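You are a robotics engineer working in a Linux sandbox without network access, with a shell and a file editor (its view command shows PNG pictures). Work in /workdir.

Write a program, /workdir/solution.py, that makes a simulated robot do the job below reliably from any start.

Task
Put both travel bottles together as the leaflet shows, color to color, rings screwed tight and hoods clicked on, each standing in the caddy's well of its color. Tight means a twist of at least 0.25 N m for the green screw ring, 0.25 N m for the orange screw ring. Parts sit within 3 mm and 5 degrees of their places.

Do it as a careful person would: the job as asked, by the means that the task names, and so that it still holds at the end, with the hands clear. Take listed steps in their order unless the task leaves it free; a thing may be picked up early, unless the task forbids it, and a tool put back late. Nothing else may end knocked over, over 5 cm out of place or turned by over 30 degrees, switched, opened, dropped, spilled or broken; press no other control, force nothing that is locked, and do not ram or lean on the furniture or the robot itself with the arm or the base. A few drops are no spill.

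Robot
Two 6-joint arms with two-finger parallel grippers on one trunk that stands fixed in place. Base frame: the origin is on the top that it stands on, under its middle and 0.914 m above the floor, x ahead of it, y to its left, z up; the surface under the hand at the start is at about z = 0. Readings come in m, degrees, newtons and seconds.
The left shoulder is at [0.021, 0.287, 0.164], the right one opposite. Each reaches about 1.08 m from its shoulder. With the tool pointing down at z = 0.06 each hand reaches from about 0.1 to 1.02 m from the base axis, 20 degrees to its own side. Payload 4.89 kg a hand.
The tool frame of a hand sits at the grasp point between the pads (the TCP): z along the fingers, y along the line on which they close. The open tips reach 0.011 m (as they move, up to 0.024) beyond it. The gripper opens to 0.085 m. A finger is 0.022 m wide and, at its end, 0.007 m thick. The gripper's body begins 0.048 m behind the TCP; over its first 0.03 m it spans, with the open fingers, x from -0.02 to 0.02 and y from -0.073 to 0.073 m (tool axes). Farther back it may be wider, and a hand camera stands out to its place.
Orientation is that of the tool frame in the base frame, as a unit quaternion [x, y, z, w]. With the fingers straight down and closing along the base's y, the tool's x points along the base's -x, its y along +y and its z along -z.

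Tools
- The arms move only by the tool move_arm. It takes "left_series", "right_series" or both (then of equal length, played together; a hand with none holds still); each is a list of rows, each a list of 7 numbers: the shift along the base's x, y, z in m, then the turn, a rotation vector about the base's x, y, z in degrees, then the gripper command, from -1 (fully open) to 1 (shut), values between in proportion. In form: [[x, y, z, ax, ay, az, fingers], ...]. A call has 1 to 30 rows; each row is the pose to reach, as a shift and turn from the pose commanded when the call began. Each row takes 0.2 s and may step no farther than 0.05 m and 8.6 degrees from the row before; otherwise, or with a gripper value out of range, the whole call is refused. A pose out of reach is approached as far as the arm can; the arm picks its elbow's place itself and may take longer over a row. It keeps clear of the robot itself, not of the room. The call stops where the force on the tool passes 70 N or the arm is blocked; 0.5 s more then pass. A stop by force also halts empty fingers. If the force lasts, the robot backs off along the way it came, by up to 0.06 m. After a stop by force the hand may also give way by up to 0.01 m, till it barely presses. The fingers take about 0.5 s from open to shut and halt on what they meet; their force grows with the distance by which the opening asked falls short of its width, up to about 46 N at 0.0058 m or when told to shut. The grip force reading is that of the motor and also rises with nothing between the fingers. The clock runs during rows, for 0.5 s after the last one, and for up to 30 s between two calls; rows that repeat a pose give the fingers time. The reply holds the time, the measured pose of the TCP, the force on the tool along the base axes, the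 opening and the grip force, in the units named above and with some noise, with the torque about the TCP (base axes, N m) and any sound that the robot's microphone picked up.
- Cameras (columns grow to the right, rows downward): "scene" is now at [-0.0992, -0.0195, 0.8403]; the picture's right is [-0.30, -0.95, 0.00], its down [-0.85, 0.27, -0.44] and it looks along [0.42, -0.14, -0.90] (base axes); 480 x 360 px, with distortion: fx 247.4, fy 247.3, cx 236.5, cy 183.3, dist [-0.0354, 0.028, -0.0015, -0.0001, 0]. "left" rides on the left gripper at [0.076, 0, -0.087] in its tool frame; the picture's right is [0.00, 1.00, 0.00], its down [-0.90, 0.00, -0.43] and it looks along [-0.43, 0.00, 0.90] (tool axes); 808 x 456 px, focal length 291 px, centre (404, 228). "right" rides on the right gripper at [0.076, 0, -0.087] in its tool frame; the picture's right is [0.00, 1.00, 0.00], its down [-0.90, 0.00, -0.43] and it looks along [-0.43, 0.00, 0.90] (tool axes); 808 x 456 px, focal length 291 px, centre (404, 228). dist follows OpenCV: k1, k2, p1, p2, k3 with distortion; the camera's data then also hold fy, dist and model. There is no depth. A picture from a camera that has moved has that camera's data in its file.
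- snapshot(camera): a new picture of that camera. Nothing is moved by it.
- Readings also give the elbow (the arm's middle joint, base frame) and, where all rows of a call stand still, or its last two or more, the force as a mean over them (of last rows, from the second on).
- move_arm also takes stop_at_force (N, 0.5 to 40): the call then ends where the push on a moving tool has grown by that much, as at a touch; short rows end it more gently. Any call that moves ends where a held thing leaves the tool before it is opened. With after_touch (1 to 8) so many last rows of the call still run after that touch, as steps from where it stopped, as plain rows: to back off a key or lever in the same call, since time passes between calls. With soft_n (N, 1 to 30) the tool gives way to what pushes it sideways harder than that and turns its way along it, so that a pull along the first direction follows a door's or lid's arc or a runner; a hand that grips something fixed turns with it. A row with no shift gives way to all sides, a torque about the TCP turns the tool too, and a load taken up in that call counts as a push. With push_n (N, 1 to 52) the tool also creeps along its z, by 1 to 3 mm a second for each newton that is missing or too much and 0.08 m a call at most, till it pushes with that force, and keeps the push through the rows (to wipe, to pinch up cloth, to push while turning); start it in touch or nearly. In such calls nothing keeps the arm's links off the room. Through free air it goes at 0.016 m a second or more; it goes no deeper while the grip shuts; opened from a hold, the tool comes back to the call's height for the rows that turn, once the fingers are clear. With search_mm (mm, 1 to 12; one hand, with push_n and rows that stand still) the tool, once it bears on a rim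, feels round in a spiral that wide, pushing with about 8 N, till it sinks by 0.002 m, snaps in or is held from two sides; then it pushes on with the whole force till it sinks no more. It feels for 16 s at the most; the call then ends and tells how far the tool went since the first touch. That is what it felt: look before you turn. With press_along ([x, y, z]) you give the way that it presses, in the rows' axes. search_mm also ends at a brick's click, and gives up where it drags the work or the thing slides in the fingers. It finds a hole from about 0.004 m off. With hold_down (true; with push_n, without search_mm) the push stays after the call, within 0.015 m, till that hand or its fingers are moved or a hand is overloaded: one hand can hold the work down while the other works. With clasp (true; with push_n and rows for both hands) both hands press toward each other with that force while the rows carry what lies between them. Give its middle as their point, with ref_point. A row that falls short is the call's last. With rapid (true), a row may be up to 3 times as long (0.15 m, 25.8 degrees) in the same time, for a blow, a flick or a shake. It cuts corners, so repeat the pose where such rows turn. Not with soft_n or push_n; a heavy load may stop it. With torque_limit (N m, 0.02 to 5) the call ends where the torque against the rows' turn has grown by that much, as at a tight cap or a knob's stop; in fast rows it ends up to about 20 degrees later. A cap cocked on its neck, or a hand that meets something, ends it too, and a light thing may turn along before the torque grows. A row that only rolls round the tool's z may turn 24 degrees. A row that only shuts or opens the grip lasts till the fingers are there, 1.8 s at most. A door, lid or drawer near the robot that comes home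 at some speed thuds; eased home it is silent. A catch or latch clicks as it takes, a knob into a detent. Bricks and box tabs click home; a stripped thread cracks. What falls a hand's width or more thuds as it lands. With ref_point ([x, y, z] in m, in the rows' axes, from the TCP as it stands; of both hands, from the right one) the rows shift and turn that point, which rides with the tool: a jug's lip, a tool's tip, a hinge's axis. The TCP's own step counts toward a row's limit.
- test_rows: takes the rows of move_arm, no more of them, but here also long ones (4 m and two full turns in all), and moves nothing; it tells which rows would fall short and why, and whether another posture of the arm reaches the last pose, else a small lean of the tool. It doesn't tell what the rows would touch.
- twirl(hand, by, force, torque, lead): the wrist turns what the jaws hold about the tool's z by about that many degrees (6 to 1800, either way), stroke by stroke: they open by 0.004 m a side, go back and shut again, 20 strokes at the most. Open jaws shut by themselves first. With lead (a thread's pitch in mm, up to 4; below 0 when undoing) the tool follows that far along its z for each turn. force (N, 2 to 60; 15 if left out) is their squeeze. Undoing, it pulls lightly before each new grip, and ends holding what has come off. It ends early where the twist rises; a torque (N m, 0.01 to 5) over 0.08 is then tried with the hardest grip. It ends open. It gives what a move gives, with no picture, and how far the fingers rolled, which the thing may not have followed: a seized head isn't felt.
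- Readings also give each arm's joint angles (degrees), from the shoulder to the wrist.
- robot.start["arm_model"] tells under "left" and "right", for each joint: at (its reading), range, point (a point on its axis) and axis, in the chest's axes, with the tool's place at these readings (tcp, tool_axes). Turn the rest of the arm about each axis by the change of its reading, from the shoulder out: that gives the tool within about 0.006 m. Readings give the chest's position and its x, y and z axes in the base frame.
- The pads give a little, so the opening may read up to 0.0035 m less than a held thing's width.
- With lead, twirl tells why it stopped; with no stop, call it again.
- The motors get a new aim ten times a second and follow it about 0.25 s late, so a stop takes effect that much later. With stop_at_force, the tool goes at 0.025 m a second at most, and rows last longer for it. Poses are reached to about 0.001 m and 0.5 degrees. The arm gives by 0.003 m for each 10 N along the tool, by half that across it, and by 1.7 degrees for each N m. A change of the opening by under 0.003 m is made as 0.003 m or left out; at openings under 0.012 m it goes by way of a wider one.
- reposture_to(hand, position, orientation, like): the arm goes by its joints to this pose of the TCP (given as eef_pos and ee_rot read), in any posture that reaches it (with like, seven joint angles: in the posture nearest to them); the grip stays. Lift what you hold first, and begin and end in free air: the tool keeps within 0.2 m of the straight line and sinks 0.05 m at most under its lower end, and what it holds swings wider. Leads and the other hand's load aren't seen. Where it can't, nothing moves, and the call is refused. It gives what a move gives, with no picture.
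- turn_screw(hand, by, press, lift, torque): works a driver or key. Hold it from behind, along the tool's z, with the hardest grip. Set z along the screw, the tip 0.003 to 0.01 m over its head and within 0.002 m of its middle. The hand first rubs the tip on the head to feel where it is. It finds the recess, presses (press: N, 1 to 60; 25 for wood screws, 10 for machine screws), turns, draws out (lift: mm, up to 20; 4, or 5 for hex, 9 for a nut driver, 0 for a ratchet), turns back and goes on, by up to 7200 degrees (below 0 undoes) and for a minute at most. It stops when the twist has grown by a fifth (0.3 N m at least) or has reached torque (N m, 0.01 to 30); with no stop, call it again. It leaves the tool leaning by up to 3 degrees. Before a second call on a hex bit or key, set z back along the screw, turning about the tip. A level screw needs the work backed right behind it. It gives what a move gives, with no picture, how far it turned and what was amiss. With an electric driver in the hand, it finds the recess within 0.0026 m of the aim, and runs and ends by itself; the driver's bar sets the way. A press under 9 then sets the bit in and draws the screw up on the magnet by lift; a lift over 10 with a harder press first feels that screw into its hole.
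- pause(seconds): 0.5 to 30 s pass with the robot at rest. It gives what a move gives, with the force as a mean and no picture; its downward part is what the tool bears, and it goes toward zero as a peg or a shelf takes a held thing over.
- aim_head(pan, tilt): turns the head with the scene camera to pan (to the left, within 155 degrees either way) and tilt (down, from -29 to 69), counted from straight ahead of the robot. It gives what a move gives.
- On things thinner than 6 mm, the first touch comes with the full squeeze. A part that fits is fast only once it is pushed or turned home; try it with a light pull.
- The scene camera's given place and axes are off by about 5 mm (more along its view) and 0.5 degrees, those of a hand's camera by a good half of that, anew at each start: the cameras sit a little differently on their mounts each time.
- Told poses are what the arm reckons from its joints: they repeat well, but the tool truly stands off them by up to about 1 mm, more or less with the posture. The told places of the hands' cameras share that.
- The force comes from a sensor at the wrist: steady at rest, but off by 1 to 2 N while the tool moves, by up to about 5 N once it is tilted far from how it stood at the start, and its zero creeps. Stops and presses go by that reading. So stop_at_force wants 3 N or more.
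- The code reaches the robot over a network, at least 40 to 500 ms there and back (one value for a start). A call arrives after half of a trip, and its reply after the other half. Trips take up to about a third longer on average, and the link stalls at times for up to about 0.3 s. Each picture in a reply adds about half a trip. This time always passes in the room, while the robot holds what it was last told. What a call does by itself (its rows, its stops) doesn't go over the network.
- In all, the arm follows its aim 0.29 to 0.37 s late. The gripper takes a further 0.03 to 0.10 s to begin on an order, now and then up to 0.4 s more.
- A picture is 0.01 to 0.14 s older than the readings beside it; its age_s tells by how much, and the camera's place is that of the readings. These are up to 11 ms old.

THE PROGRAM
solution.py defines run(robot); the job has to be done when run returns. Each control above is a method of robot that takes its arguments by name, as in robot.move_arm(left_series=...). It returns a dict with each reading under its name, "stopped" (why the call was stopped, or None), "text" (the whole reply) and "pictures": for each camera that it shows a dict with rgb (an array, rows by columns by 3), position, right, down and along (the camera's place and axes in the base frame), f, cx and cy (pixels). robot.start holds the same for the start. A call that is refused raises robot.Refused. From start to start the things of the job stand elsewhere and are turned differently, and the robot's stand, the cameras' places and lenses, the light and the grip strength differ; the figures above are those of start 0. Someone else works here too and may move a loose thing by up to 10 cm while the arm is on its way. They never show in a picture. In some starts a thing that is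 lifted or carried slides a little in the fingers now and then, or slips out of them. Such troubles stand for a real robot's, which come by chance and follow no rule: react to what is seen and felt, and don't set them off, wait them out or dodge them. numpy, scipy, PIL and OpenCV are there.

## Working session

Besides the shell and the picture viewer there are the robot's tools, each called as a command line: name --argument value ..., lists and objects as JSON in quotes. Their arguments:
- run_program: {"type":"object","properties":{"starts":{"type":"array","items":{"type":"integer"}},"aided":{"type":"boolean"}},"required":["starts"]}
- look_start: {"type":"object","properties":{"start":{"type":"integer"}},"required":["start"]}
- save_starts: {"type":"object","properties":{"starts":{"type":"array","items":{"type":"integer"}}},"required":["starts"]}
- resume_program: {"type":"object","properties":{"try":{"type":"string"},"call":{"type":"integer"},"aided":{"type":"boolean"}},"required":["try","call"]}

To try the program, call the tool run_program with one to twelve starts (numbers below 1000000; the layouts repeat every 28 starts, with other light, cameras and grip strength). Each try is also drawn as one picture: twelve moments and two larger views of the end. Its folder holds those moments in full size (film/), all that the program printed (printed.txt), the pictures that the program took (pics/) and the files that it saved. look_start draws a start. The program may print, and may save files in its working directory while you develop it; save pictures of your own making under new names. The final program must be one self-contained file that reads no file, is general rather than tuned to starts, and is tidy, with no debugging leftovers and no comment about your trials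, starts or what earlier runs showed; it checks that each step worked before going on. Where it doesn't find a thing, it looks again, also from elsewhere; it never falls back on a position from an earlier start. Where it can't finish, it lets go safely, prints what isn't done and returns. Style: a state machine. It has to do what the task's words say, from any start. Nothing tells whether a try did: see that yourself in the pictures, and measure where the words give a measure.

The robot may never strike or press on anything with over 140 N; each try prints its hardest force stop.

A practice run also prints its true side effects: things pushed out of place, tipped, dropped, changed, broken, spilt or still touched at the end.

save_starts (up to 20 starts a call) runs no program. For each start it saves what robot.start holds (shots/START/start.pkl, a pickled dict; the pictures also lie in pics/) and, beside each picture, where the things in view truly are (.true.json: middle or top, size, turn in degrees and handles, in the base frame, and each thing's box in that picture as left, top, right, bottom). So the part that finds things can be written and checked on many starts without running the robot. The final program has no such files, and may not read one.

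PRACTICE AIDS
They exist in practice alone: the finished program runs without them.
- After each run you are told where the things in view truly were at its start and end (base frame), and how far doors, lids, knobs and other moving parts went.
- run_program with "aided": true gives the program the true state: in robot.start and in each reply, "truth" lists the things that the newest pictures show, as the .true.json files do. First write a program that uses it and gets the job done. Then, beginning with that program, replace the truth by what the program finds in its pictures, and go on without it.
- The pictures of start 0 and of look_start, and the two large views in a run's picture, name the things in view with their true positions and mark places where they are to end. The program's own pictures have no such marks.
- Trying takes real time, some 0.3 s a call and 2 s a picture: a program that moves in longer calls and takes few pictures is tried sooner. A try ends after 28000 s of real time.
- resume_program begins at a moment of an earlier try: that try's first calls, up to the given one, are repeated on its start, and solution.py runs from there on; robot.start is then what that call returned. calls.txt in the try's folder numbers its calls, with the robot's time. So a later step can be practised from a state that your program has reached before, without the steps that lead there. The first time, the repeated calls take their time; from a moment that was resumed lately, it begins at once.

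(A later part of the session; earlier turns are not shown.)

```bash
cd /workdir && cat dev/src/50_job.py
```

```text
# ---------------------------------------------------------------- the job

# Survey views of the right hand: the camera's place, its heading and how far it looks ahead.
NEAR_VIEWS = (((0.46, -0.46, 0.50), 0, -15), ((0.60, -0.15, 0.48), 0, -5), ((0.29, 0.02, 0.47), 20, -10),
              ((0.33, -0.22, 0.45), 90, 0), ((0.18, -0.15, 0.45), 0, 30), ((0.36, -0.30, 0.45), -70, 5))
FAR_VIEWS = (((0.48, -0.66, 0.49), 0, -15), ((0.30, -0.64, 0.46), 70, 20),
             ((0.74, -0.36, 0.46), 145, 25), ((0.75, -0.07, 0.46), 175, 15))
TOUCH = 6.0             # N
TIGHT = 0.40            # N m, well over the 0.25 that is asked for
THREAD = 540            # degrees by which a ring turns until it is tight
SCREWED_DOWN = 0.098    # height of a tight ring's foot
PATIENCE = 10           # setbacks in a row
MOST_STATES = 400


def view_posture(hand, place, heading, ahead):
    pose = tool_pose((0, 0, 0), heading * MIRROR[hand][1], ahead + np.degrees(np.arcsin(CAMERA_MOUNT[0, 2])))
    return inverse(hand, shifted(pose, place * MIRROR[hand] - (pose @ CAMERA_MOUNT)[:3, 3]))[0]


class Job:
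    """The state machine. Each state is a method that returns the next state."""

    def __init__(self, robot):
        self.body = Body(robot)
        self.scene = Scene(self.body)
        self.planner = GraspPlanner(self.body, self.scene)
        self.surveyed = False
        self.inspected = False
        self.fastened = set()
        self.turned = Counter()     # degrees by which each ring has been screwed on
        self.stack = None           # the stack that is being worked on
        self.transfer = None        # the part that is being moved, and how
        self.hand = HANDS[0]        # the working hand,
        self.dock = None            # where it is headed,
        self.way_back = None        # and where it is in free air again
        self.setbacks = 0           # since the last step that worked

    def run(self, state):
        try:
            for _ in range(MOST_STATES):
                try:
                    state = state()
                except Trouble as trouble:
                    print(f"Setback: {trouble}.")
                    self.setbacks += 1
                    state = self.recover
                if state is None or self.setbacks > PATIENCE:
                    break
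        finally:
            self.finish()

    def progress(self):
        self.setbacks, self.dock = 0, None
        self.planner.shunned.clear()
        return self.choose

    # ------------------------------------------------------------ small moves

    def go(self, hand, posture):
        if not self.planner.travel(hand, posture):
            raise Trouble(f"there is no clear way for the {hand} arm")

    def take_turn(self, hand, park=PARK):
        """Gives a hand the room by parking the other."""
        if not self.planner.travel(OTHER[hand], park):
            self.go(hand, PARK)
            self.go(OTHER[hand], park)
        self.hand = hand

    def view(self, hand, views, pictures):
        """Adds pictures from high above; after a setback they are taken from other places."""
        self.take_turn(hand)
        if hand != self.scene.holder:
            self.body.asked[hand] = OPEN
        for place, heading, ahead in views:
            x, y, turn = min(self.setbacks, 3) * self.planner.random.uniform(-1, 1, 3) * [0.02, 0.02, 10]
            if self.planner.travel(hand, view_posture(hand, np.add(place, (x, y, 0)), heading + turn, ahead)):
                pictures.append(self.scene.picture(hand))
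        if not pictures:
            raise Trouble(f"the {hand} hand cannot get a view of the counter")

    def creep(self, goal, step=0.005):
        """Moves the working hand slowly; tells whether it met nothing."""
        return self.body.slide(self.hand, goal, step=step, stop_at_force=TOUCH)

    def back_out(self):
        if self.way_back is not None and not self.body.slide(self.hand, self.way_back, step=0.015):
            raise Trouble(f"the {self.hand} hand was stopped on its way out: {self.body.reading['stopped']}")
        self.way_back = None

    def let_go(self):
        grip = self.transfer.grip
        self.scene.release()
        self.body.grip(self.hand, min(grip.width + 0.016, grip.wide))
        self.back_out()

    def check_place(self, thing):
        """Looks where a loose thing lies; tells how far that is from where it was thought to be."""
        before = thing.centre
        if not self.scene.refit(thing, [self.scene.picture(self.hand)]):
            thing.pose = None
            raise Trouble(f"the {thing} is not where it was")
        return np.linalg.norm(thing.centre - before)

    def check_hold(self, picture):
        """Makes sure that the part is still between the fingers, and measures whether it has slid."""
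        scene, thing, tool = self.scene, self.scene.held, self.body.pose(self.hand)
        if not self.body.gripping(self.hand):
            raise Trouble(f"the {thing} has slipped out")
        sideways = [0.001 * tool[:3, 1], 0.003 * np.cross(tool[:3, 1], UP)]
        motion, score = scene.match([thing], [picture], motions([*sideways, 0.003 * UP]))
        if motion[2, 3] > -0.0015:
            motion, score = scene.match([thing], [picture], motions(sideways))
        if (score or 0) > SEEN:
            thing.pose = motion @ thing.pose
            scene.in_hand = np.linalg.inv(tool) @ thing.pose

    def check_stack(self, picture):
        """Measures where the stack's axis is."""
        if self.scene.align(self.stack, [picture], with_top=True) <= SEEN:
            self.stack[0].pose = None
            raise Trouble(f"the {self.stack[0]} is not where it was")
        return self.stack[0].centre

    # ------------------------------------------------------------ states: looking

    def survey(self):
        """Calibrates the cameras, finds the things and maps the counter."""
        body, scene = self.body, self.scene
        pictures = [scene.picture(hand) for hand in HANDS]
        for hand in HANDS:
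            body.slide(hand, shifted(body.pose(hand), UP * (0.38 - body.pose(hand)[2, 3])))
        for hand in HANDS:
            if self.planner.travel(hand, parked(body.joints(hand)[0])):
                pictures.append(scene.picture(hand))
        for hand in sorted(HANDS, key=lambda hand: -body.joints(hand)[0]):
            self.go(hand, PARK)
        for hand in HANDS:
            self.view(hand, NEAR_VIEWS, pictures)
        scene.calibrate(pictures)
        # The far views swing the shoulders round, so what stands beside them has to be known first.
        scene.locate(pictures, thorough=True)
        for hand in reversed(HANDS):
            self.view(hand, FAR_VIEWS, pictures)
        scene.locate(pictures, thorough=True)
        scene.chart(pictures)
        self.surveyed = True
        return self.progress()

    def search(self):
        """Looks over the counter again, from more and more places while doubts are left."""
        scene, stuck = self.scene, self.setbacks > 1 and not self.scene.held
        first, pictures = OTHER.get(scene.holder, self.hand), []
        rounds = zip((first, OTHER[first], OTHER[first], first), 2 * [NEAR_VIEWS] + 2 * [FAR_VIEWS])
        for count, (hand, views) in enumerate(rounds):
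            self.view(hand, views, pictures)
            scene.locate(pictures, thorough=count > 0)
            if not scene.missing() and not stuck:
                return self.choose
        if scene.missing():
            raise Trouble("I cannot find the " + " or the ".join(map(str, scene.missing())))
        scene.chart(pictures)
        return self.choose

    def choose(self):
        """Settles the leaflet's next step."""
        scene, planner = self.scene, self.planner
        if scene.missing():
            return self.search
        if scene.held:
            return self.carry
        for self.stack in scene.stacks.values():
            top = self.stack[-1]
            if top.shape in (RING, HOOD) and top not in self.fastened:
                return self.screw if top.shape is RING else self.press
        done = min(len(stack) for stack in scene.stacks.values()) - 1
        if done == len(LEAFLET):
            return self.inspect
        shape, awkward = LEAFLET[done], []
        for self.stack in scene.stacks.values():
            parts = [part for part in scene.loose() if part.shape is shape and due(part, self.stack)]
            target = upright(self.stack[0].centre, shape.seat)
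            self.transfer = planner.best_transfer(parts, GRIPS[shape], target, self.stack)
            if self.transfer:
                return self.approach
            awkward += [part for part in parts if planner.reachable(part, target, self.stack)]
        neighbours = [other for part in awkward for other in scene.loose()
                      if other is not part and part.distance(other.centre) < 0.07]
        for part in awkward + neighbours:
            self.transfer = planner.best_detour(part)
            if self.transfer:
                return self.approach
        planner.shunned.clear()
        raise Trouble(f"I find no clear grasp for a {shape.name}")

    # ------------------------------------------------------------ states: moving a part

    def approach(self):
        """Brings the open hand over the part, and looks whether that is still there."""
        transfer, thing = self.transfer, self.transfer.thing
        self.take_turn(transfer.hand, transfer.park)
        self.body.asked[self.hand], self.dock = transfer.grip.wide, transfer.pick
        self.go(self.hand, self.dock.hover)
        relative = np.linalg.inv(thing.pose) @ self.dock.pose
        if self.check_place(thing) > 0.005:
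            return self.choose
        self.dock.pose = thing.pose @ relative
        return self.grasp

    def grasp(self):
        """Goes down round the part, centres on it, grips it and lifts it."""
        body, scene, hand, dock = self.body, self.scene, self.hand, self.dock
        thing, grip = self.transfer.thing, self.transfer.grip
        self.way_back = shifted(dock.pose, dock.way_out)
        body.slide(hand, self.way_back)
        if not self.creep(dock.pose):
            raise Trouble(f"the hand met something on its way to the {thing}")
        relative = np.linalg.inv(thing.pose) @ dock.pose
        self.check_place(thing)
        self.creep(thing.pose @ relative)
        width = body.grip(hand, grip.squeeze)
        if abs(width - grip.width) > 0.004 or not body.gripping(hand):
            raise Trouble(f"the fingers did not get a good grip on the {thing}")
        scene.take(thing, hand)
        self.dock, body.clicks = None, 0
        self.back_out()
        self.check_hold(scene.picture(hand))
        return self.carry

    def carry(self):
        """Takes the part over its stack or, failing that, over a free spot of the counter."""
        body, scene, planner, transfer = self.body, self.scene, self.planner, self.transfer
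        hand, thing = scene.holder, scene.held
        self.take_turn(hand, transfer.park)
        options = [(self.set_down, target, ()) for target in planner.free_places(thing)]
        if transfer.tries and due(thing, self.stack):
            options.insert(0, (self.seat, upright(self.stack[0].centre, thing.shape.seat), self.stack))
        for state, target, stack in options:
            docks = planner.put_docks(hand, thing, transfer.grip, scene.in_hand, target, body.balls(OTHER[hand]), stack)
            docks.sort(key=lambda dock: dock.cost + np.abs(dock.hover - body.joints(hand)).sum() / 300)
            for dock in docks[:4]:
                if planner.travel(hand, dock.hover):
                    self.dock = dock
                    return state
        planner.shunned.clear()
        raise Trouble(f"there is no clear way to carry the {thing}")

    def seat(self):
        """Lines the part up over the stack, lowers it into its place and lets go."""
        body, scene, hand, thing = self.body, self.scene, self.hand, self.scene.held
        picture = scene.picture(hand)
        self.check_hold(picture)
        target = upright(self.check_stack(picture), thing.shape.seat)
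        target[:3, :3] = Rotation.align_vectors([UP], [thing.pose[:3, 2]])[0].as_matrix() @ thing.pose[:3, :3]
        goal = target @ np.linalg.inv(scene.in_hand)
        self.way_back = shifted(goal, HOVER * UP)
        body.slide(hand, self.way_back)
        if self.creep(shifted(goal, 0.006 * UP)):
            self.creep(goal, step=0.002)
        short = body.pose(hand)[2, 3] - goal[2, 3]
        if short > 0.0035:
            self.transfer.tries -= 1
            raise Trouble(f"the {thing} stopped {1000 * short:.0f} mm short of its place")
        self.let_go()
        return self.verify

    def verify(self):
        """Looks whether the part sits in its place."""
        thing, picture = self.transfer.thing, self.scene.picture(self.hand)
        thing.pose = upright(self.stack[0].centre, thing.shape.seat)
        self.scene.align(self.stack, [picture], with_top=True)
        if not self.scene.sits(thing, self.stack[-1], [picture]):
            thing.pose = None
            raise Trouble(f"the {thing} does not sit in its place")
        self.stack.append(thing)
        return self.progress()

    def set_down(self):
        """Lowers the part until it touches, and lets go."""
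        body, scene, hand = self.body, self.scene, self.hand
        outline = transform(body.pose(hand) @ scene.in_hand, circles(sum(scene.held.shape.body, [])))
        self.way_back = body.aim[hand]
        self.creep(shifted(self.way_back, -outline[..., 2].min() * UP), step=0.003)
        self.let_go()
        self.dock = None
        self.setbacks += 1
        return self.search

    # ------------------------------------------------------------ states: fastening

    def screw(self):
        """Turns the ring down stroke by stroke until it is tight."""
        body, scene, ring = self.body, self.scene, self.stack[-1]
        hand, park, self.dock, sweep = self.planner.best_strokes(ring, self.stack)
        self.take_turn(hand, park)
        body.asked[hand] = LOOSE_ON_RING
        self.go(hand, self.dock.hover)
        grasp = self.dock.pose.copy()
        grasp[:2, 3] = self.check_stack(scene.picture(hand))[:2]
        self.way_back = shifted(grasp, HOVER * UP)
        body.slide(hand, self.way_back)
        for _ in range(int(2 * THREAD / sweep) + 1):
            start = shifted(grasp, -0.005 * np.clip(self.turned[ring] / THREAD, 0, 1) * UP)
            if not self.creep(start):
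                raise Trouble(f"the hand met something on its way to the {ring}")
            if abs(body.grip(hand, 0.04) - GRIPS[RING].width) > 0.005:
                raise Trouble(f"the fingers did not get a good grip on the {ring}")
            angle, tight = self.stroke(ring, sweep)
            if tight and self.turned[ring] < 0.7 * THREAD and self.setbacks < 3:
                self.stroke(ring, -angle)
                raise Trouble(f"the {ring} jammed before it was down")
            body.grip(hand, LOOSE_ON_RING)
            if tight:
                break
            level = shifted(start, UP * (body.aim[hand][2, 3] - start[2, 3]))
            body.follow(hand, [level @ spun(part) for part in np.linspace(angle, 0, 40)])
        else:
            raise Trouble(f"the {ring} does not tighten")
        self.back_out()
        ring.pose = upright(ring.centre, SCREWED_DOWN)
        self.check_stack(scene.picture(hand))
        self.fastened.add(ring)
        return self.progress()

    def stroke(self, ring, sweep):
        """One clockwise turn of the wrist: how far it went, and whether the twist stopped it.

        The hand presses down meanwhile, so that the bottle does not turn along.
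        """
        body, hand = self.body, self.hand
        first = body.joints(hand)[5]
        rows = [(0, 0, 0, 0, 0, -angle) for angle in np.r_[0, 0, np.linspace(0, sweep, int(abs(sweep) / 6.7) + 2)]]
        push = 32 if self.turned[ring] < 1.3 * THREAD else 50
        body.send(hand, rows, push_n=push, torque_limit=TIGHT if sweep > 0 else 2 * TIGHT)
        angle, reason = np.sign(sweep) * abs(body.joints(hand)[5] - first), body.reading["stopped"]
        self.turned[ring] += angle
        self.way_back = shifted(body.pose(hand), HOVER * UP)
        self.ease()
        if reason and "torque" not in reason:
            raise Trouble(f"the turn was stopped: {reason}")
        return angle, bool(reason)

    def ease(self):
        """Takes the push off the working hand."""
        for _ in range(3):
            push = self.body.force(self.hand)[2]
            if push < 4:
                break
            self.body.send(self.hand, [(0, 0, 0.00042 * push, 0, 0, 0)] * 2)

    def press(self):
        """Presses the hood home with the shut fingers, harder and harder until it clicks."""
        body, scene, hood = self.body, self.scene, self.stack[-1]
        hand, park, self.dock = self.planner.best_press(hood, self.stack)
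        self.take_turn(hand, park)
        self.go(hand, self.dock.hover)
        goal = self.dock.pose.copy()
        goal[:2, 3] = self.check_stack(scene.picture(hand))[:2]
        body.grip(hand, 0.0)
        self.way_back = shifted(goal, self.dock.way_out)
        body.slide(hand, shifted(goal, 0.02 * UP))
        touched = not self.creep(shifted(goal, -0.005 * UP), step=0.003)
        for force in (15, 28, 40, 52):
            if touched and not body.clicks:
                body.send(hand, np.zeros((10, 6)), push_n=force)
                self.ease()
        self.back_out()
        body.grip(hand, OPEN)
        if not body.clicks:
            if self.setbacks or not touched:
                self.stack.pop()
            raise Trouble(f"the {hood} does not click")
        self.check_stack(scene.picture(hand))
        self.fastened.add(hood)
        return self.progress()

    # ------------------------------------------------------------ states: endings

    def recover(self):
        """Gets the working hand clear, and looks round again unless it still holds its part."""
        body, scene, hand = self.body, self.scene, self.hand
        if self.dock:
            self.planner.shunned.append((hand, self.dock.hover))
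        if scene.held and not body.gripping(scene.holder):
            scene.release().pose = None
        with suppress(Trouble):
            if hand != scene.holder and body.gripping(hand):
                body.grip(hand, min(body.width(hand) + 0.016, OPEN))
            self.back_out()
        self.dock = self.way_back = None
        if not self.surveyed:
            return self.survey
        return self.choose if scene.held else self.search

    def inspect(self):
        """Takes a last look at both bottles."""
        pictures = []
        self.view(self.hand, NEAR_VIEWS, pictures)
        for colour, stack in self.scene.stacks.items():
            if self.scene.align(stack, pictures, with_top=True) < FOUND:
                raise Trouble(f"I cannot see the {colour} bottle in its well")
        self.inspected = True

    def finish(self):
        """Sets down whatever is still held, parks the hands and tells how far the job got."""
        self.recover()
        if self.scene.held:
            self.hand, self.transfer.tries = self.scene.holder, 0
            with suppress(Trouble):
                self.carry()
            with suppress(Trouble):
                self.set_down()
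        for hand in (self.hand, OTHER[self.hand]):
            with suppress(Trouble):
                self.go(hand, PARK)
        if self.inspected:
            print("Both bottles are put together and stand in their wells.")
            return
        for colour, (_, *parts) in self.scene.stacks.items():
            steps = [f"fasten the {part.shape.name}" for part in parts[LEAFLET.index(RING):] if part not in self.fastened]
            steps += [f"put in the {shape.name}" for shape in LEAFLET[len(parts):]]
            print(f"Not done for the {colour} bottle: {', '.join(steps) or 'the last check'}.")


def run(robot):
    job = Job(robot)
    job.run(job.survey)
```

```bash
cd /workdir && cat dev/src/20_picture.py dev/src/25_map.py dev/src/35_scene.py
```

```text
# ---------------------------------------------------------------- pictures

COUNTER_COLOUR = np.array([140.0, 116.0, 90.0])


@dataclass
class Camera:
    """What the survey has taught about a hand camera."""
    mount: np.ndarray = field(default_factory=make_pose)
    gain: np.ndarray = field(default_factory=lambda: np.ones(3))


def draw(canvas, polygon, value):
    cv2.fillConvexPoly(canvas, np.round(np.clip(polygon, -4000, 4000) * 16).astype(np.int32), value, shift=4)


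def hull(pixels):
    """Indices of the corners of the convex hull, clockwise in the picture."""
    return cv2.convexHull(pixels.astype(np.float32), returnPoints=False).ravel()


class Picture:
    """A hand camera's picture, with the robot's own outline in it."""

    def __init__(self, hand, shot, body, camera):
        self.hand, self.camera = hand, camera
        self.rgb = np.asarray(shot["rgb"])
        self.size = self.rgb.shape[1::-1]
        self.lens = np.array([[shot["f"], 0, shot["cx"] - 0.5],
                              [0, shot["f"], shot["cy"] - 0.5], [0, 0, 1]])
        self.told = make_pose(shot["position"])
        axes = np.column_stack([shot["right"], shot["down"], shot["along"]])
        self.told[:3, :3] = Rotation.from_matrix(axes).as_matrix()
        self.tool = body.pose(hand)
        self.opening = body.width(hand)
        self.robot = np.vstack([TRUNK, body.balls(OTHER[hand]), body.balls(hand)[:np.argmax(links("wrist1"))]])

    @property
    def pose(self):
        return self.told @ self.camera.mount

    def develop(self):
        """Works out how strongly each colour shows (-100 to 100) and how far off the robot is (cm)."""
        gain = self.camera.gain.astype(np.float32)
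        smooth = cv2.GaussianBlur(np.minimum(self.rgb * gain, 255 * gain.min()), (0, 0), 0.7)
        light = smooth.max(2)
        red, green, blue = (smooth / (np.minimum(light, 125)[..., None] + 10)).transpose(2, 0, 1)
        tint = np.maximum(np.abs(red - blue), 1.3 * np.abs(2 * green - red - blue))
        tones = {"green": (np.minimum(green - red, green - blue) - 0.06) / 0.15,
                 "orange": np.minimum((red - green - 0.25) / 0.15, (red - blue - 0.5) / 0.27),
                 "blue": np.minimum((blue - red - 0.15) / 0.25, (blue - green) / 0.1),
                 "grey": np.minimum((0.31 - tint) / 0.16, (light - 38) / 16)}
        self.tones = {name: np.int16(100 * np.clip(tone, -1, 1)) for name, tone in tones.items()}
        self.robot_depth = np.full(self.rgb.shape[:2], 255, np.uint8)
        pixels, depths = self.project(self.robot[:, :3])
        rim = circles([(1000, 0)])[0, ::3]
        for k in np.argsort(-depths):
            if depths[k] > 1.5 * self.robot[k, 3]:
                facing = Rotation.align_vectors([self.robot[k, :3] - self.pose[:3, 3]], [UP])[0]
                edge = self.robot[k, :3] + facing.apply(rim) * (self.robot[k, 3] + 0.004)
                draw(self.robot_depth, self.project(edge)[0], 100 * depths[k])
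        pad, tip = self.opening / 2, finger_reach(self.opening)
        blocks = [(0.012, [(y, z) for y in (pad - 0.0015, pad + 0.009) for z in (tip - 0.001, tip - 0.04)]),
                  (0.016, [(pad - 0.002, tip - 0.036), (pad + 0.02, tip - 0.034), (0.7 * pad + 0.048, -0.05),
                           (0.01, -0.062), (0.07, -0.07)]),
                  (0.018, [(0.0, -0.054), (0.03, -0.052), (0.0, -0.07), (0.03, -0.07)])]
        for (half, corners), side in itertools.product(blocks, (1, -1)):
            points = np.array([(x, side * y, z) for y, z in corners for x in (-half, half)])
            pixels = self.project(transform(self.tool, points))[0]
            draw(self.robot_depth, pixels[hull(pixels)], 0)
        return self

    def project(self, points):
        """Pixels and depths of points."""
        pose = self.pose
        seen = (points - pose[:3, 3]) @ pose[:3, :3] @ self.lens.T
        return seen[..., :2] / np.maximum(seen[..., 2:], 1e-4), seen[..., 2]

    def cast(self, pixels, height=0.0):
        """Where the rays through pixels meet a level plane."""
        pose = self.pose
        rays = ((pixels - self.lens[:2, 2]) / self.lens[0, 0]) @ pose[:3, :2].T + pose[:3, 2]
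        return pose[:3, 3] + rays * (height - pose[2, 3]) / np.minimum(rays[..., 2:], -1e-3)

    def sample(self, image, pixels):
        """The image's values at pixels; zero outside it."""
        flat = np.clip(pixels, -9, 9999).astype(np.float32).reshape(-1, pixels.shape[-2], 2)
        values = cv2.remap(image, flat, None, cv2.INTER_LINEAR)
        return values.reshape(pixels.shape[:-1] + image.shape[2:]).astype(float)

    def plane(self, height, cell):
        """The homography from the cells of a level grid to pixels."""
        to_camera = np.linalg.inv(self.pose)[:3]
        grid = np.array([[0, cell, GRID_ORIGIN[0]], [cell, 0, GRID_ORIGIN[1]], [0, 0, height], [0, 0, 1]])
        return self.lens @ to_camera @ grid

    def depths(self, height, cell):
        """How far in front of the camera the cells of a level grid lie."""
        rows, columns = (np.arange(round(n * CELL / cell), dtype=np.float32) for n in GRID_SIZE[:2])
        per_column, per_row, first = self.plane(height, cell)[2].astype(np.float32)
        return np.add.outer(per_row * rows, per_column * columns) + first

    def flatten(self, image, height, cell):
        """The image as it falls on a level grid; rows run along x, columns along y."""
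        depths = self.depths(height, cell)
        flat = cv2.warpPerspective(image, self.plane(height, cell), depths.shape[::-1],
                                   flags=cv2.INTER_LINEAR | cv2.WARP_INVERSE_MAP)
        flat[depths < 0.02] = 0
        return flat


# ---------------------------------------------------------------- calibration and the map

GRAIN = 0.002


def grain(picture):
    """The counter's fine texture as seen from above, evened out in contrast."""
    grey = cv2.cvtColor(picture.rgb, cv2.COLOR_RGB2GRAY).astype(np.float32)
    flat = np.log(picture.flatten(grey, 0.0, GRAIN) + 20)
    detail = cv2.GaussianBlur(flat, (0, 0), 0.8) - cv2.GaussianBlur(flat, (0, 0), 2.5)
    detail /= np.sqrt(cv2.GaussianBlur(detail ** 2, (0, 0), 3) + 0.008 ** 2)
    inside = np.zeros(grey.shape, np.float32)
    inside[4:-4, 4:-4] = 1
    return np.tanh(detail) * picture.flatten(inside, 0.0, GRAIN)


def likeness(a, b, spread):
    """Local correlation of two textures."""
    def mean(image):
        return cv2.GaussianBlur(image, (0, 0), spread)
    return mean(a * b) / np.sqrt((mean(a * a) + 0.03) * (mean(b * b) + 0.03))


def apart(pictures):
    """Index pairs of pictures that were taken from different places."""
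    return [(i, j) for i, j in itertools.combinations(range(len(pictures)), 2)
            if np.linalg.norm(pictures[i].told[:3, 3] - pictures[j].told[:3, 3]) > 0.08]


# Edges of an open finger's pad that the camera sees against the background (tool frame).
PAD_EDGES = np.array([((0.011, 0.0440, 0.0080), (0.011, 0.0475, 0.0080)),
                      ((0.007, 0.0414, 0.0080), (-0.006, 0.0414, 0.0080)),
                      ((-0.0097, 0.0422, 0.003), (-0.0097, 0.0422, -0.013))])


def pad_marks(pictures):
    """For each pad edge: its middle, and a pixel and the normal of the line that it is seen on."""
    grey = np.mean([picture.rgb for picture in pictures], axis=(0, 3)).astype(np.float32)
    picture, steps, marks = pictures[-1], np.arange(-10, 10, 0.1), []
    for side in ([1, 1, 1], [1, -1, 1]):
        inner = picture.project(transform(picture.tool, np.array([0.002, 0.045, -0.005]) * side))[0]
        for ends in PAD_EDGES * side:
            points = transform(picture.tool, np.linspace(*ends, 7))
            pixels = picture.project(points)[0]
            normal = unit(pixels[-1] - pixels[0])[::-1] * [-1, 1]
            normal *= np.sign(normal @ (pixels[0] - inner))
            across = picture.sample(grey, pixels[:, None] + steps[:, None] * normal).mean(0)
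            step = steps[ndimage.gaussian_filter1d(across, 8, order=1).argmax()]
            marks.append((picture, points[3], pixels[3] + step * normal, normal))
    return marks


def common_spots(pictures, levels):
    """For pairs of pictures, the pixels at which both show the same bits of the counter."""
    textures = [(128 + 120 * grain(picture)).astype(np.uint8) for picture in pictures]
    spots = np.mgrid[10:textures[0].shape[1] - 10:22, 10:textures[0].shape[0] - 10:22]
    spots = spots.reshape(2, -1).T.astype(np.float32)
    lively = [cv2.blur(cv2.absdiff(t, 128), (21, 21))[tuple(spots.astype(int).T[::-1])] > 50
              for t in textures]
    matches = []
    for i, j in apart(pictures):
        here = spots[lively[i] & lively[j]]
        if len(here) < 10:
            continue
        there, found, error = cv2.calcOpticalFlowPyrLK(
            textures[i], textures[j], here, None, winSize=(21, 21), maxLevel=levels)
        good = (found[:, 0] > 0) & (error[:, 0] < 36) & (np.abs(there - here).max(1) < 8)
        if good.sum() >= 5:
            matches.append([(pictures[k], cv2.perspectiveTransform(
                cells[good][None].astype(float), pictures[k].plane(0.0, GRAIN))[0])
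                for k, cells in ((i, here), (j, there))])
    if sum(len(match[0][1]) for match in matches) < 200:
        raise Trouble("the counter shows too little texture to line the pictures up")
    return matches


def mismatch(matches):
    """By how many mm the pictures disagree on where their common spots lie."""
    return 1000 * np.concatenate([(a.cast(here) - b.cast(there))[:, :2].ravel()
                                  for (a, here), (b, there) in matches])


def calibrate(pictures, cameras):
    """Corrects the cameras' mounts by the counter's texture and by the open fingers' pads."""
    def misfit(values):
        for hand, v in zip(HANDS, values.reshape(2, 6)):
            cameras[hand].mount = make_pose(v[:3] / 1000, v[3:] / 500)
        pads = [(picture.project(point)[0] - pixel) @ normal for picture, point, pixel, normal in marks]
        return np.concatenate([mismatch(matches), np.repeat(pads, 400), 0.1 * values])

    marks = []
    for levels in (1, 0):
        matches = common_spots(pictures, levels)
        misfit(least_squares(misfit, np.zeros(12), loss="soft_l1").x)
        marks = [mark for hand in HANDS for mark in pad_marks([p for p in pictures if p.hand == hand])]


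def line_up(pictures):
    """Turns each picture a little, so that all agree on the counter's texture."""
    def misfit(values):
        for picture, pose, turn in zip(pictures, told, values.reshape(-1, 3)):
            picture.told = pose @ make_pose(turn=turn / 500)
        return np.concatenate([mismatch(matches), 3 * values])

    told, matches = [picture.told for picture in pictures], common_spots(pictures, 1)
    misfit(least_squares(misfit, np.zeros(3 * len(pictures)), loss="soft_l1", max_nfev=6).x)


def bare_counter(pictures):
    """For each picture, the cells in which it sees the same texture as two others do."""
    textures = [grain(picture) for picture in pictures]
    votes = np.zeros((len(pictures), *textures[0].shape), np.uint8)
    for i, j in apart(pictures):
        alike = likeness(textures[i], textures[j], 3.0) > 0.62
        votes[[i, j]] += alike
    disc = cv2.getStructuringElement(cv2.MORPH_ELLIPSE, (7, 7))
    return [cv2.morphologyEx((vote >= 2).astype(np.uint8), cv2.MORPH_OPEN, disc) for vote in votes]


def balance(pictures, counter, cameras):
    """Sets each camera's gain by the colour in which it sees the counter."""
    for hand in HANDS:
        seen = [picture.flatten(picture.rgb, 0.0, GRAIN)[bare > 0]
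                for picture, bare in zip(pictures, counter) if picture.hand == hand]
        cameras[hand].gain = COUNTER_COLOUR / np.median(np.vstack(seen), axis=0)


# ---------------------------------------------------------------- what is known of the counter

# Agreement with the pictures that leaves no doubt, that counts as a find, and that confirms a known thing.
SURE, FOUND, SEEN = 0.85, 0.62, 0.45


def due(thing, stack):
    """Whether a thing is the next to go on a stack."""
    return (LEAFLET[len(stack) - 1:][:1] == (thing.shape,)
            and (thing.colour == stack[0].colour or thing.colour not in COLOURS))


def put(parts, place):
    """Stands parts upright over a place, each at its height."""
    for part in parts:
        part.pose = upright(place, part.pose[2, 3])


class Scene:
    """The things and the map, as the pictures have shown them."""

    def __init__(self, body):
        self.body = body
        self.cameras = {hand: Camera() for hand in HANDS}
        self.things = [Thing(shape, colour) for shape in (WELL, BOTTLE, HOOD, RING) for colour in COLOURS]
        self.things += [Thing(shape, colour) for shape, colour in 2 * [(VENT, "blue")] + 2 * [(TEAT, "grey")]]
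        self.stacks = {well.colour: [well] for well in self.things[:2]}
        self.held = None        # the thing in a hand,
        self.holder = None      # that hand,
        self.in_hand = None     # and the thing's pose in its tool frame
        self.carving = Carving()
        unseen = np.zeros(GRID_SIZE, bool)
        unseen[int((0.25 - GRID_ORIGIN[0]) / CELL):, :, :int(CEILING / CELL)] = True
        self.fill(unseen)

    def fill(self, solid):
        self.distance = (ndimage.distance_transform_edt(~solid, CELL) - CELL / 2).astype(np.float32)

    def known(self, but=None):
        return [thing for thing in self.things if thing.pose is not None and thing is not but]

    def loose(self):
        placed = [thing for stack in self.stacks.values() for thing in stack]
        return [thing for thing in self.things if thing not in placed and thing is not self.held]

    def under(self, thing):
        """The stack on which a thing lies, if any."""
        return [part for stack in self.stacks.values() for part in stack
                if np.linalg.norm((thing.centre - stack[0].centre)[:2]) < WELL.radius]

    def missing(self):
        return [thing for thing in self.things if thing.pose is None]

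    def gaps(self, centres, radii, slack=0.0, beside=(), skip=False):
        """For each ball, the gap to the nearest obstacle; balls marked `skip` may be `beside` some things."""
        cells = ((centres - GRID_ORIGIN) / CELL).reshape(-1, 3).T
        gaps = ndimage.map_coordinates(self.distance, cells, order=1, mode="nearest")
        gaps = gaps.reshape(centres.shape[:-1]) + np.maximum(centres[..., 2] - GRID_SIZE[2] * CELL, 0) + slack
        for thing in self.known(but=self.held):
            gaps = np.minimum(gaps, np.where(skip & (thing in beside), 1.0, thing.distance(centres)))
        return gaps - radii

    def take(self, thing, hand):
        self.held, self.holder, self.in_hand = thing, hand, np.linalg.inv(self.body.pose(hand)) @ thing.pose

    def release(self):
        thing, thing.pose = self.held, self.body.pose(self.holder) @ self.in_hand
        self.held = self.holder = self.in_hand = None
        return thing

    def picture(self, hand):
        if self.held:
            self.held.pose = self.body.pose(self.holder) @ self.in_hand
        return Picture(hand, self.body.snapshot(hand), self.body, self.cameras[hand]).develop()

    def calibrate(self, pictures):
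        calibrate(pictures, self.cameras)
        balance(pictures, bare_counter(pictures), self.cameras)
        for picture in pictures:
            picture.develop()

    def chart(self, pictures):
        things = self.known(but=self.held)
        self.carving.add(pictures, bare_counter(pictures), things)
        self.fill(self.carving.solid(things))

    def match(self, parts, pictures, freedom):
        """The motion that fits parts to the pictures, and the agreement with them then."""
        motion = fit(parts, pictures, self.known(), freedom)
        return motion, agreement(parts, pictures, self.known(), motion)

    def refit(self, thing, pictures, least=SEEN):
        """Corrects where a loose thing lies; tells whether the pictures show it, None if they cannot."""
        motion, score = self.match([thing], pictures, freedom_on_counter(thing.pose))
        if score is None:
            return None
        if score > least:
            thing.pose = motion @ thing.pose
        return bool(score > least)

    def align(self, stack, pictures, with_top=False):
        """Corrects where a stack stands, and returns the pictures' agreement with it."""
        marks = stack[:2] + [part for part in stack[2:][-1:] if with_top and part.shape is not TEAT]
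        motion, score = self.match(marks, pictures, SLIDING)
        if score and score > SEEN:
            put(stack, transform(motion, stack[0].centre))
        return score or 0

    def sits(self, thing, base, pictures):
        """Whether the pictures show a thing squarely on the part under it."""
        put([thing], base.centre)
        if thing.shape is TEAT:
            # Pale on pale shows badly, but a teat in its place hides the vent's blue disc.
            disc = transform(base.pose, circles([(17, 59.7)]))
            blue = [np.mean(picture.sample(picture.tones["blue"], picture.project(disc)[0]) > 50)
                    for picture in pictures]
            return max(blue) < 0.3 and (agreement([thing], pictures, self.known()) or 0) > 0.3
        motion, score = self.match([thing], pictures, SLIDING)
        return (score or 0) > SEEN and np.linalg.norm(motion[:3, 3]) < (0.005 if thing.shape is BOTTLE else 0.003)

    def find_stack(self, stack, pictures):
        well, found = stack[0], []
        for place in well_places(well, pictures, [thing for thing in self.loose() if thing.pose is not None]):
            well.pose = upright(place, 0)
            put(stack, place)
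            found.append((self.align(stack, pictures), well.centre))
        score, place = max(found, key=lambda pair: pair[0])
        put(stack, place)
        if score < FOUND:
            well.pose = None

    def find_doubtful(self, thing, pictures):
        """Accepts a less than sure find of a thing: in its place, askew on its stack, or on the counter."""
        stacks = [stack for stack in self.stacks.values() if due(thing, stack)]
        places = [upright(stack[0].centre, thing.shape.seat) for stack in stacks]
        for stack, thing.pose in zip(stacks, places):
            if self.sits(thing, stack[-1], pictures):
                stack.append(thing)
                return
        score, pose = search(thing, pictures, self.known(but=thing), places)
        thing.pose = pose if score > FOUND else None

    def locate(self, pictures, thorough):
        """Finds what is missing or no longer where it was; doubtful finds count only when `thorough`."""
        line_up(pictures)
        stacks = self.stacks.values()
        for stack in stacks:
            if stack[0].pose is None or self.align(stack, pictures) < FOUND:
                self.find_stack(stack, pictures)
        if any(stack[0].pose is None for stack in stacks):
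            return
        for thing in self.loose():
            if thing.pose is not None and self.refit(thing, pictures, FOUND) is False:
                thing.pose = None
        for thing in self.missing():
            score, pose = search(thing, pictures, self.known())
            thing.pose = pose if score > SURE else None
        for thing in self.missing() if thorough else []:
            self.find_doubtful(thing, pictures)
        # A falling part may have knocked an unfastened one off its stack.
        for stack in stacks if not self.missing() and not any(map(self.under, self.loose())) else []:
            if stack[-1].shape in (VENT, TEAT) and not self.sits(stack[-1], stack[-2], pictures):
                stack.pop().pose = None
```

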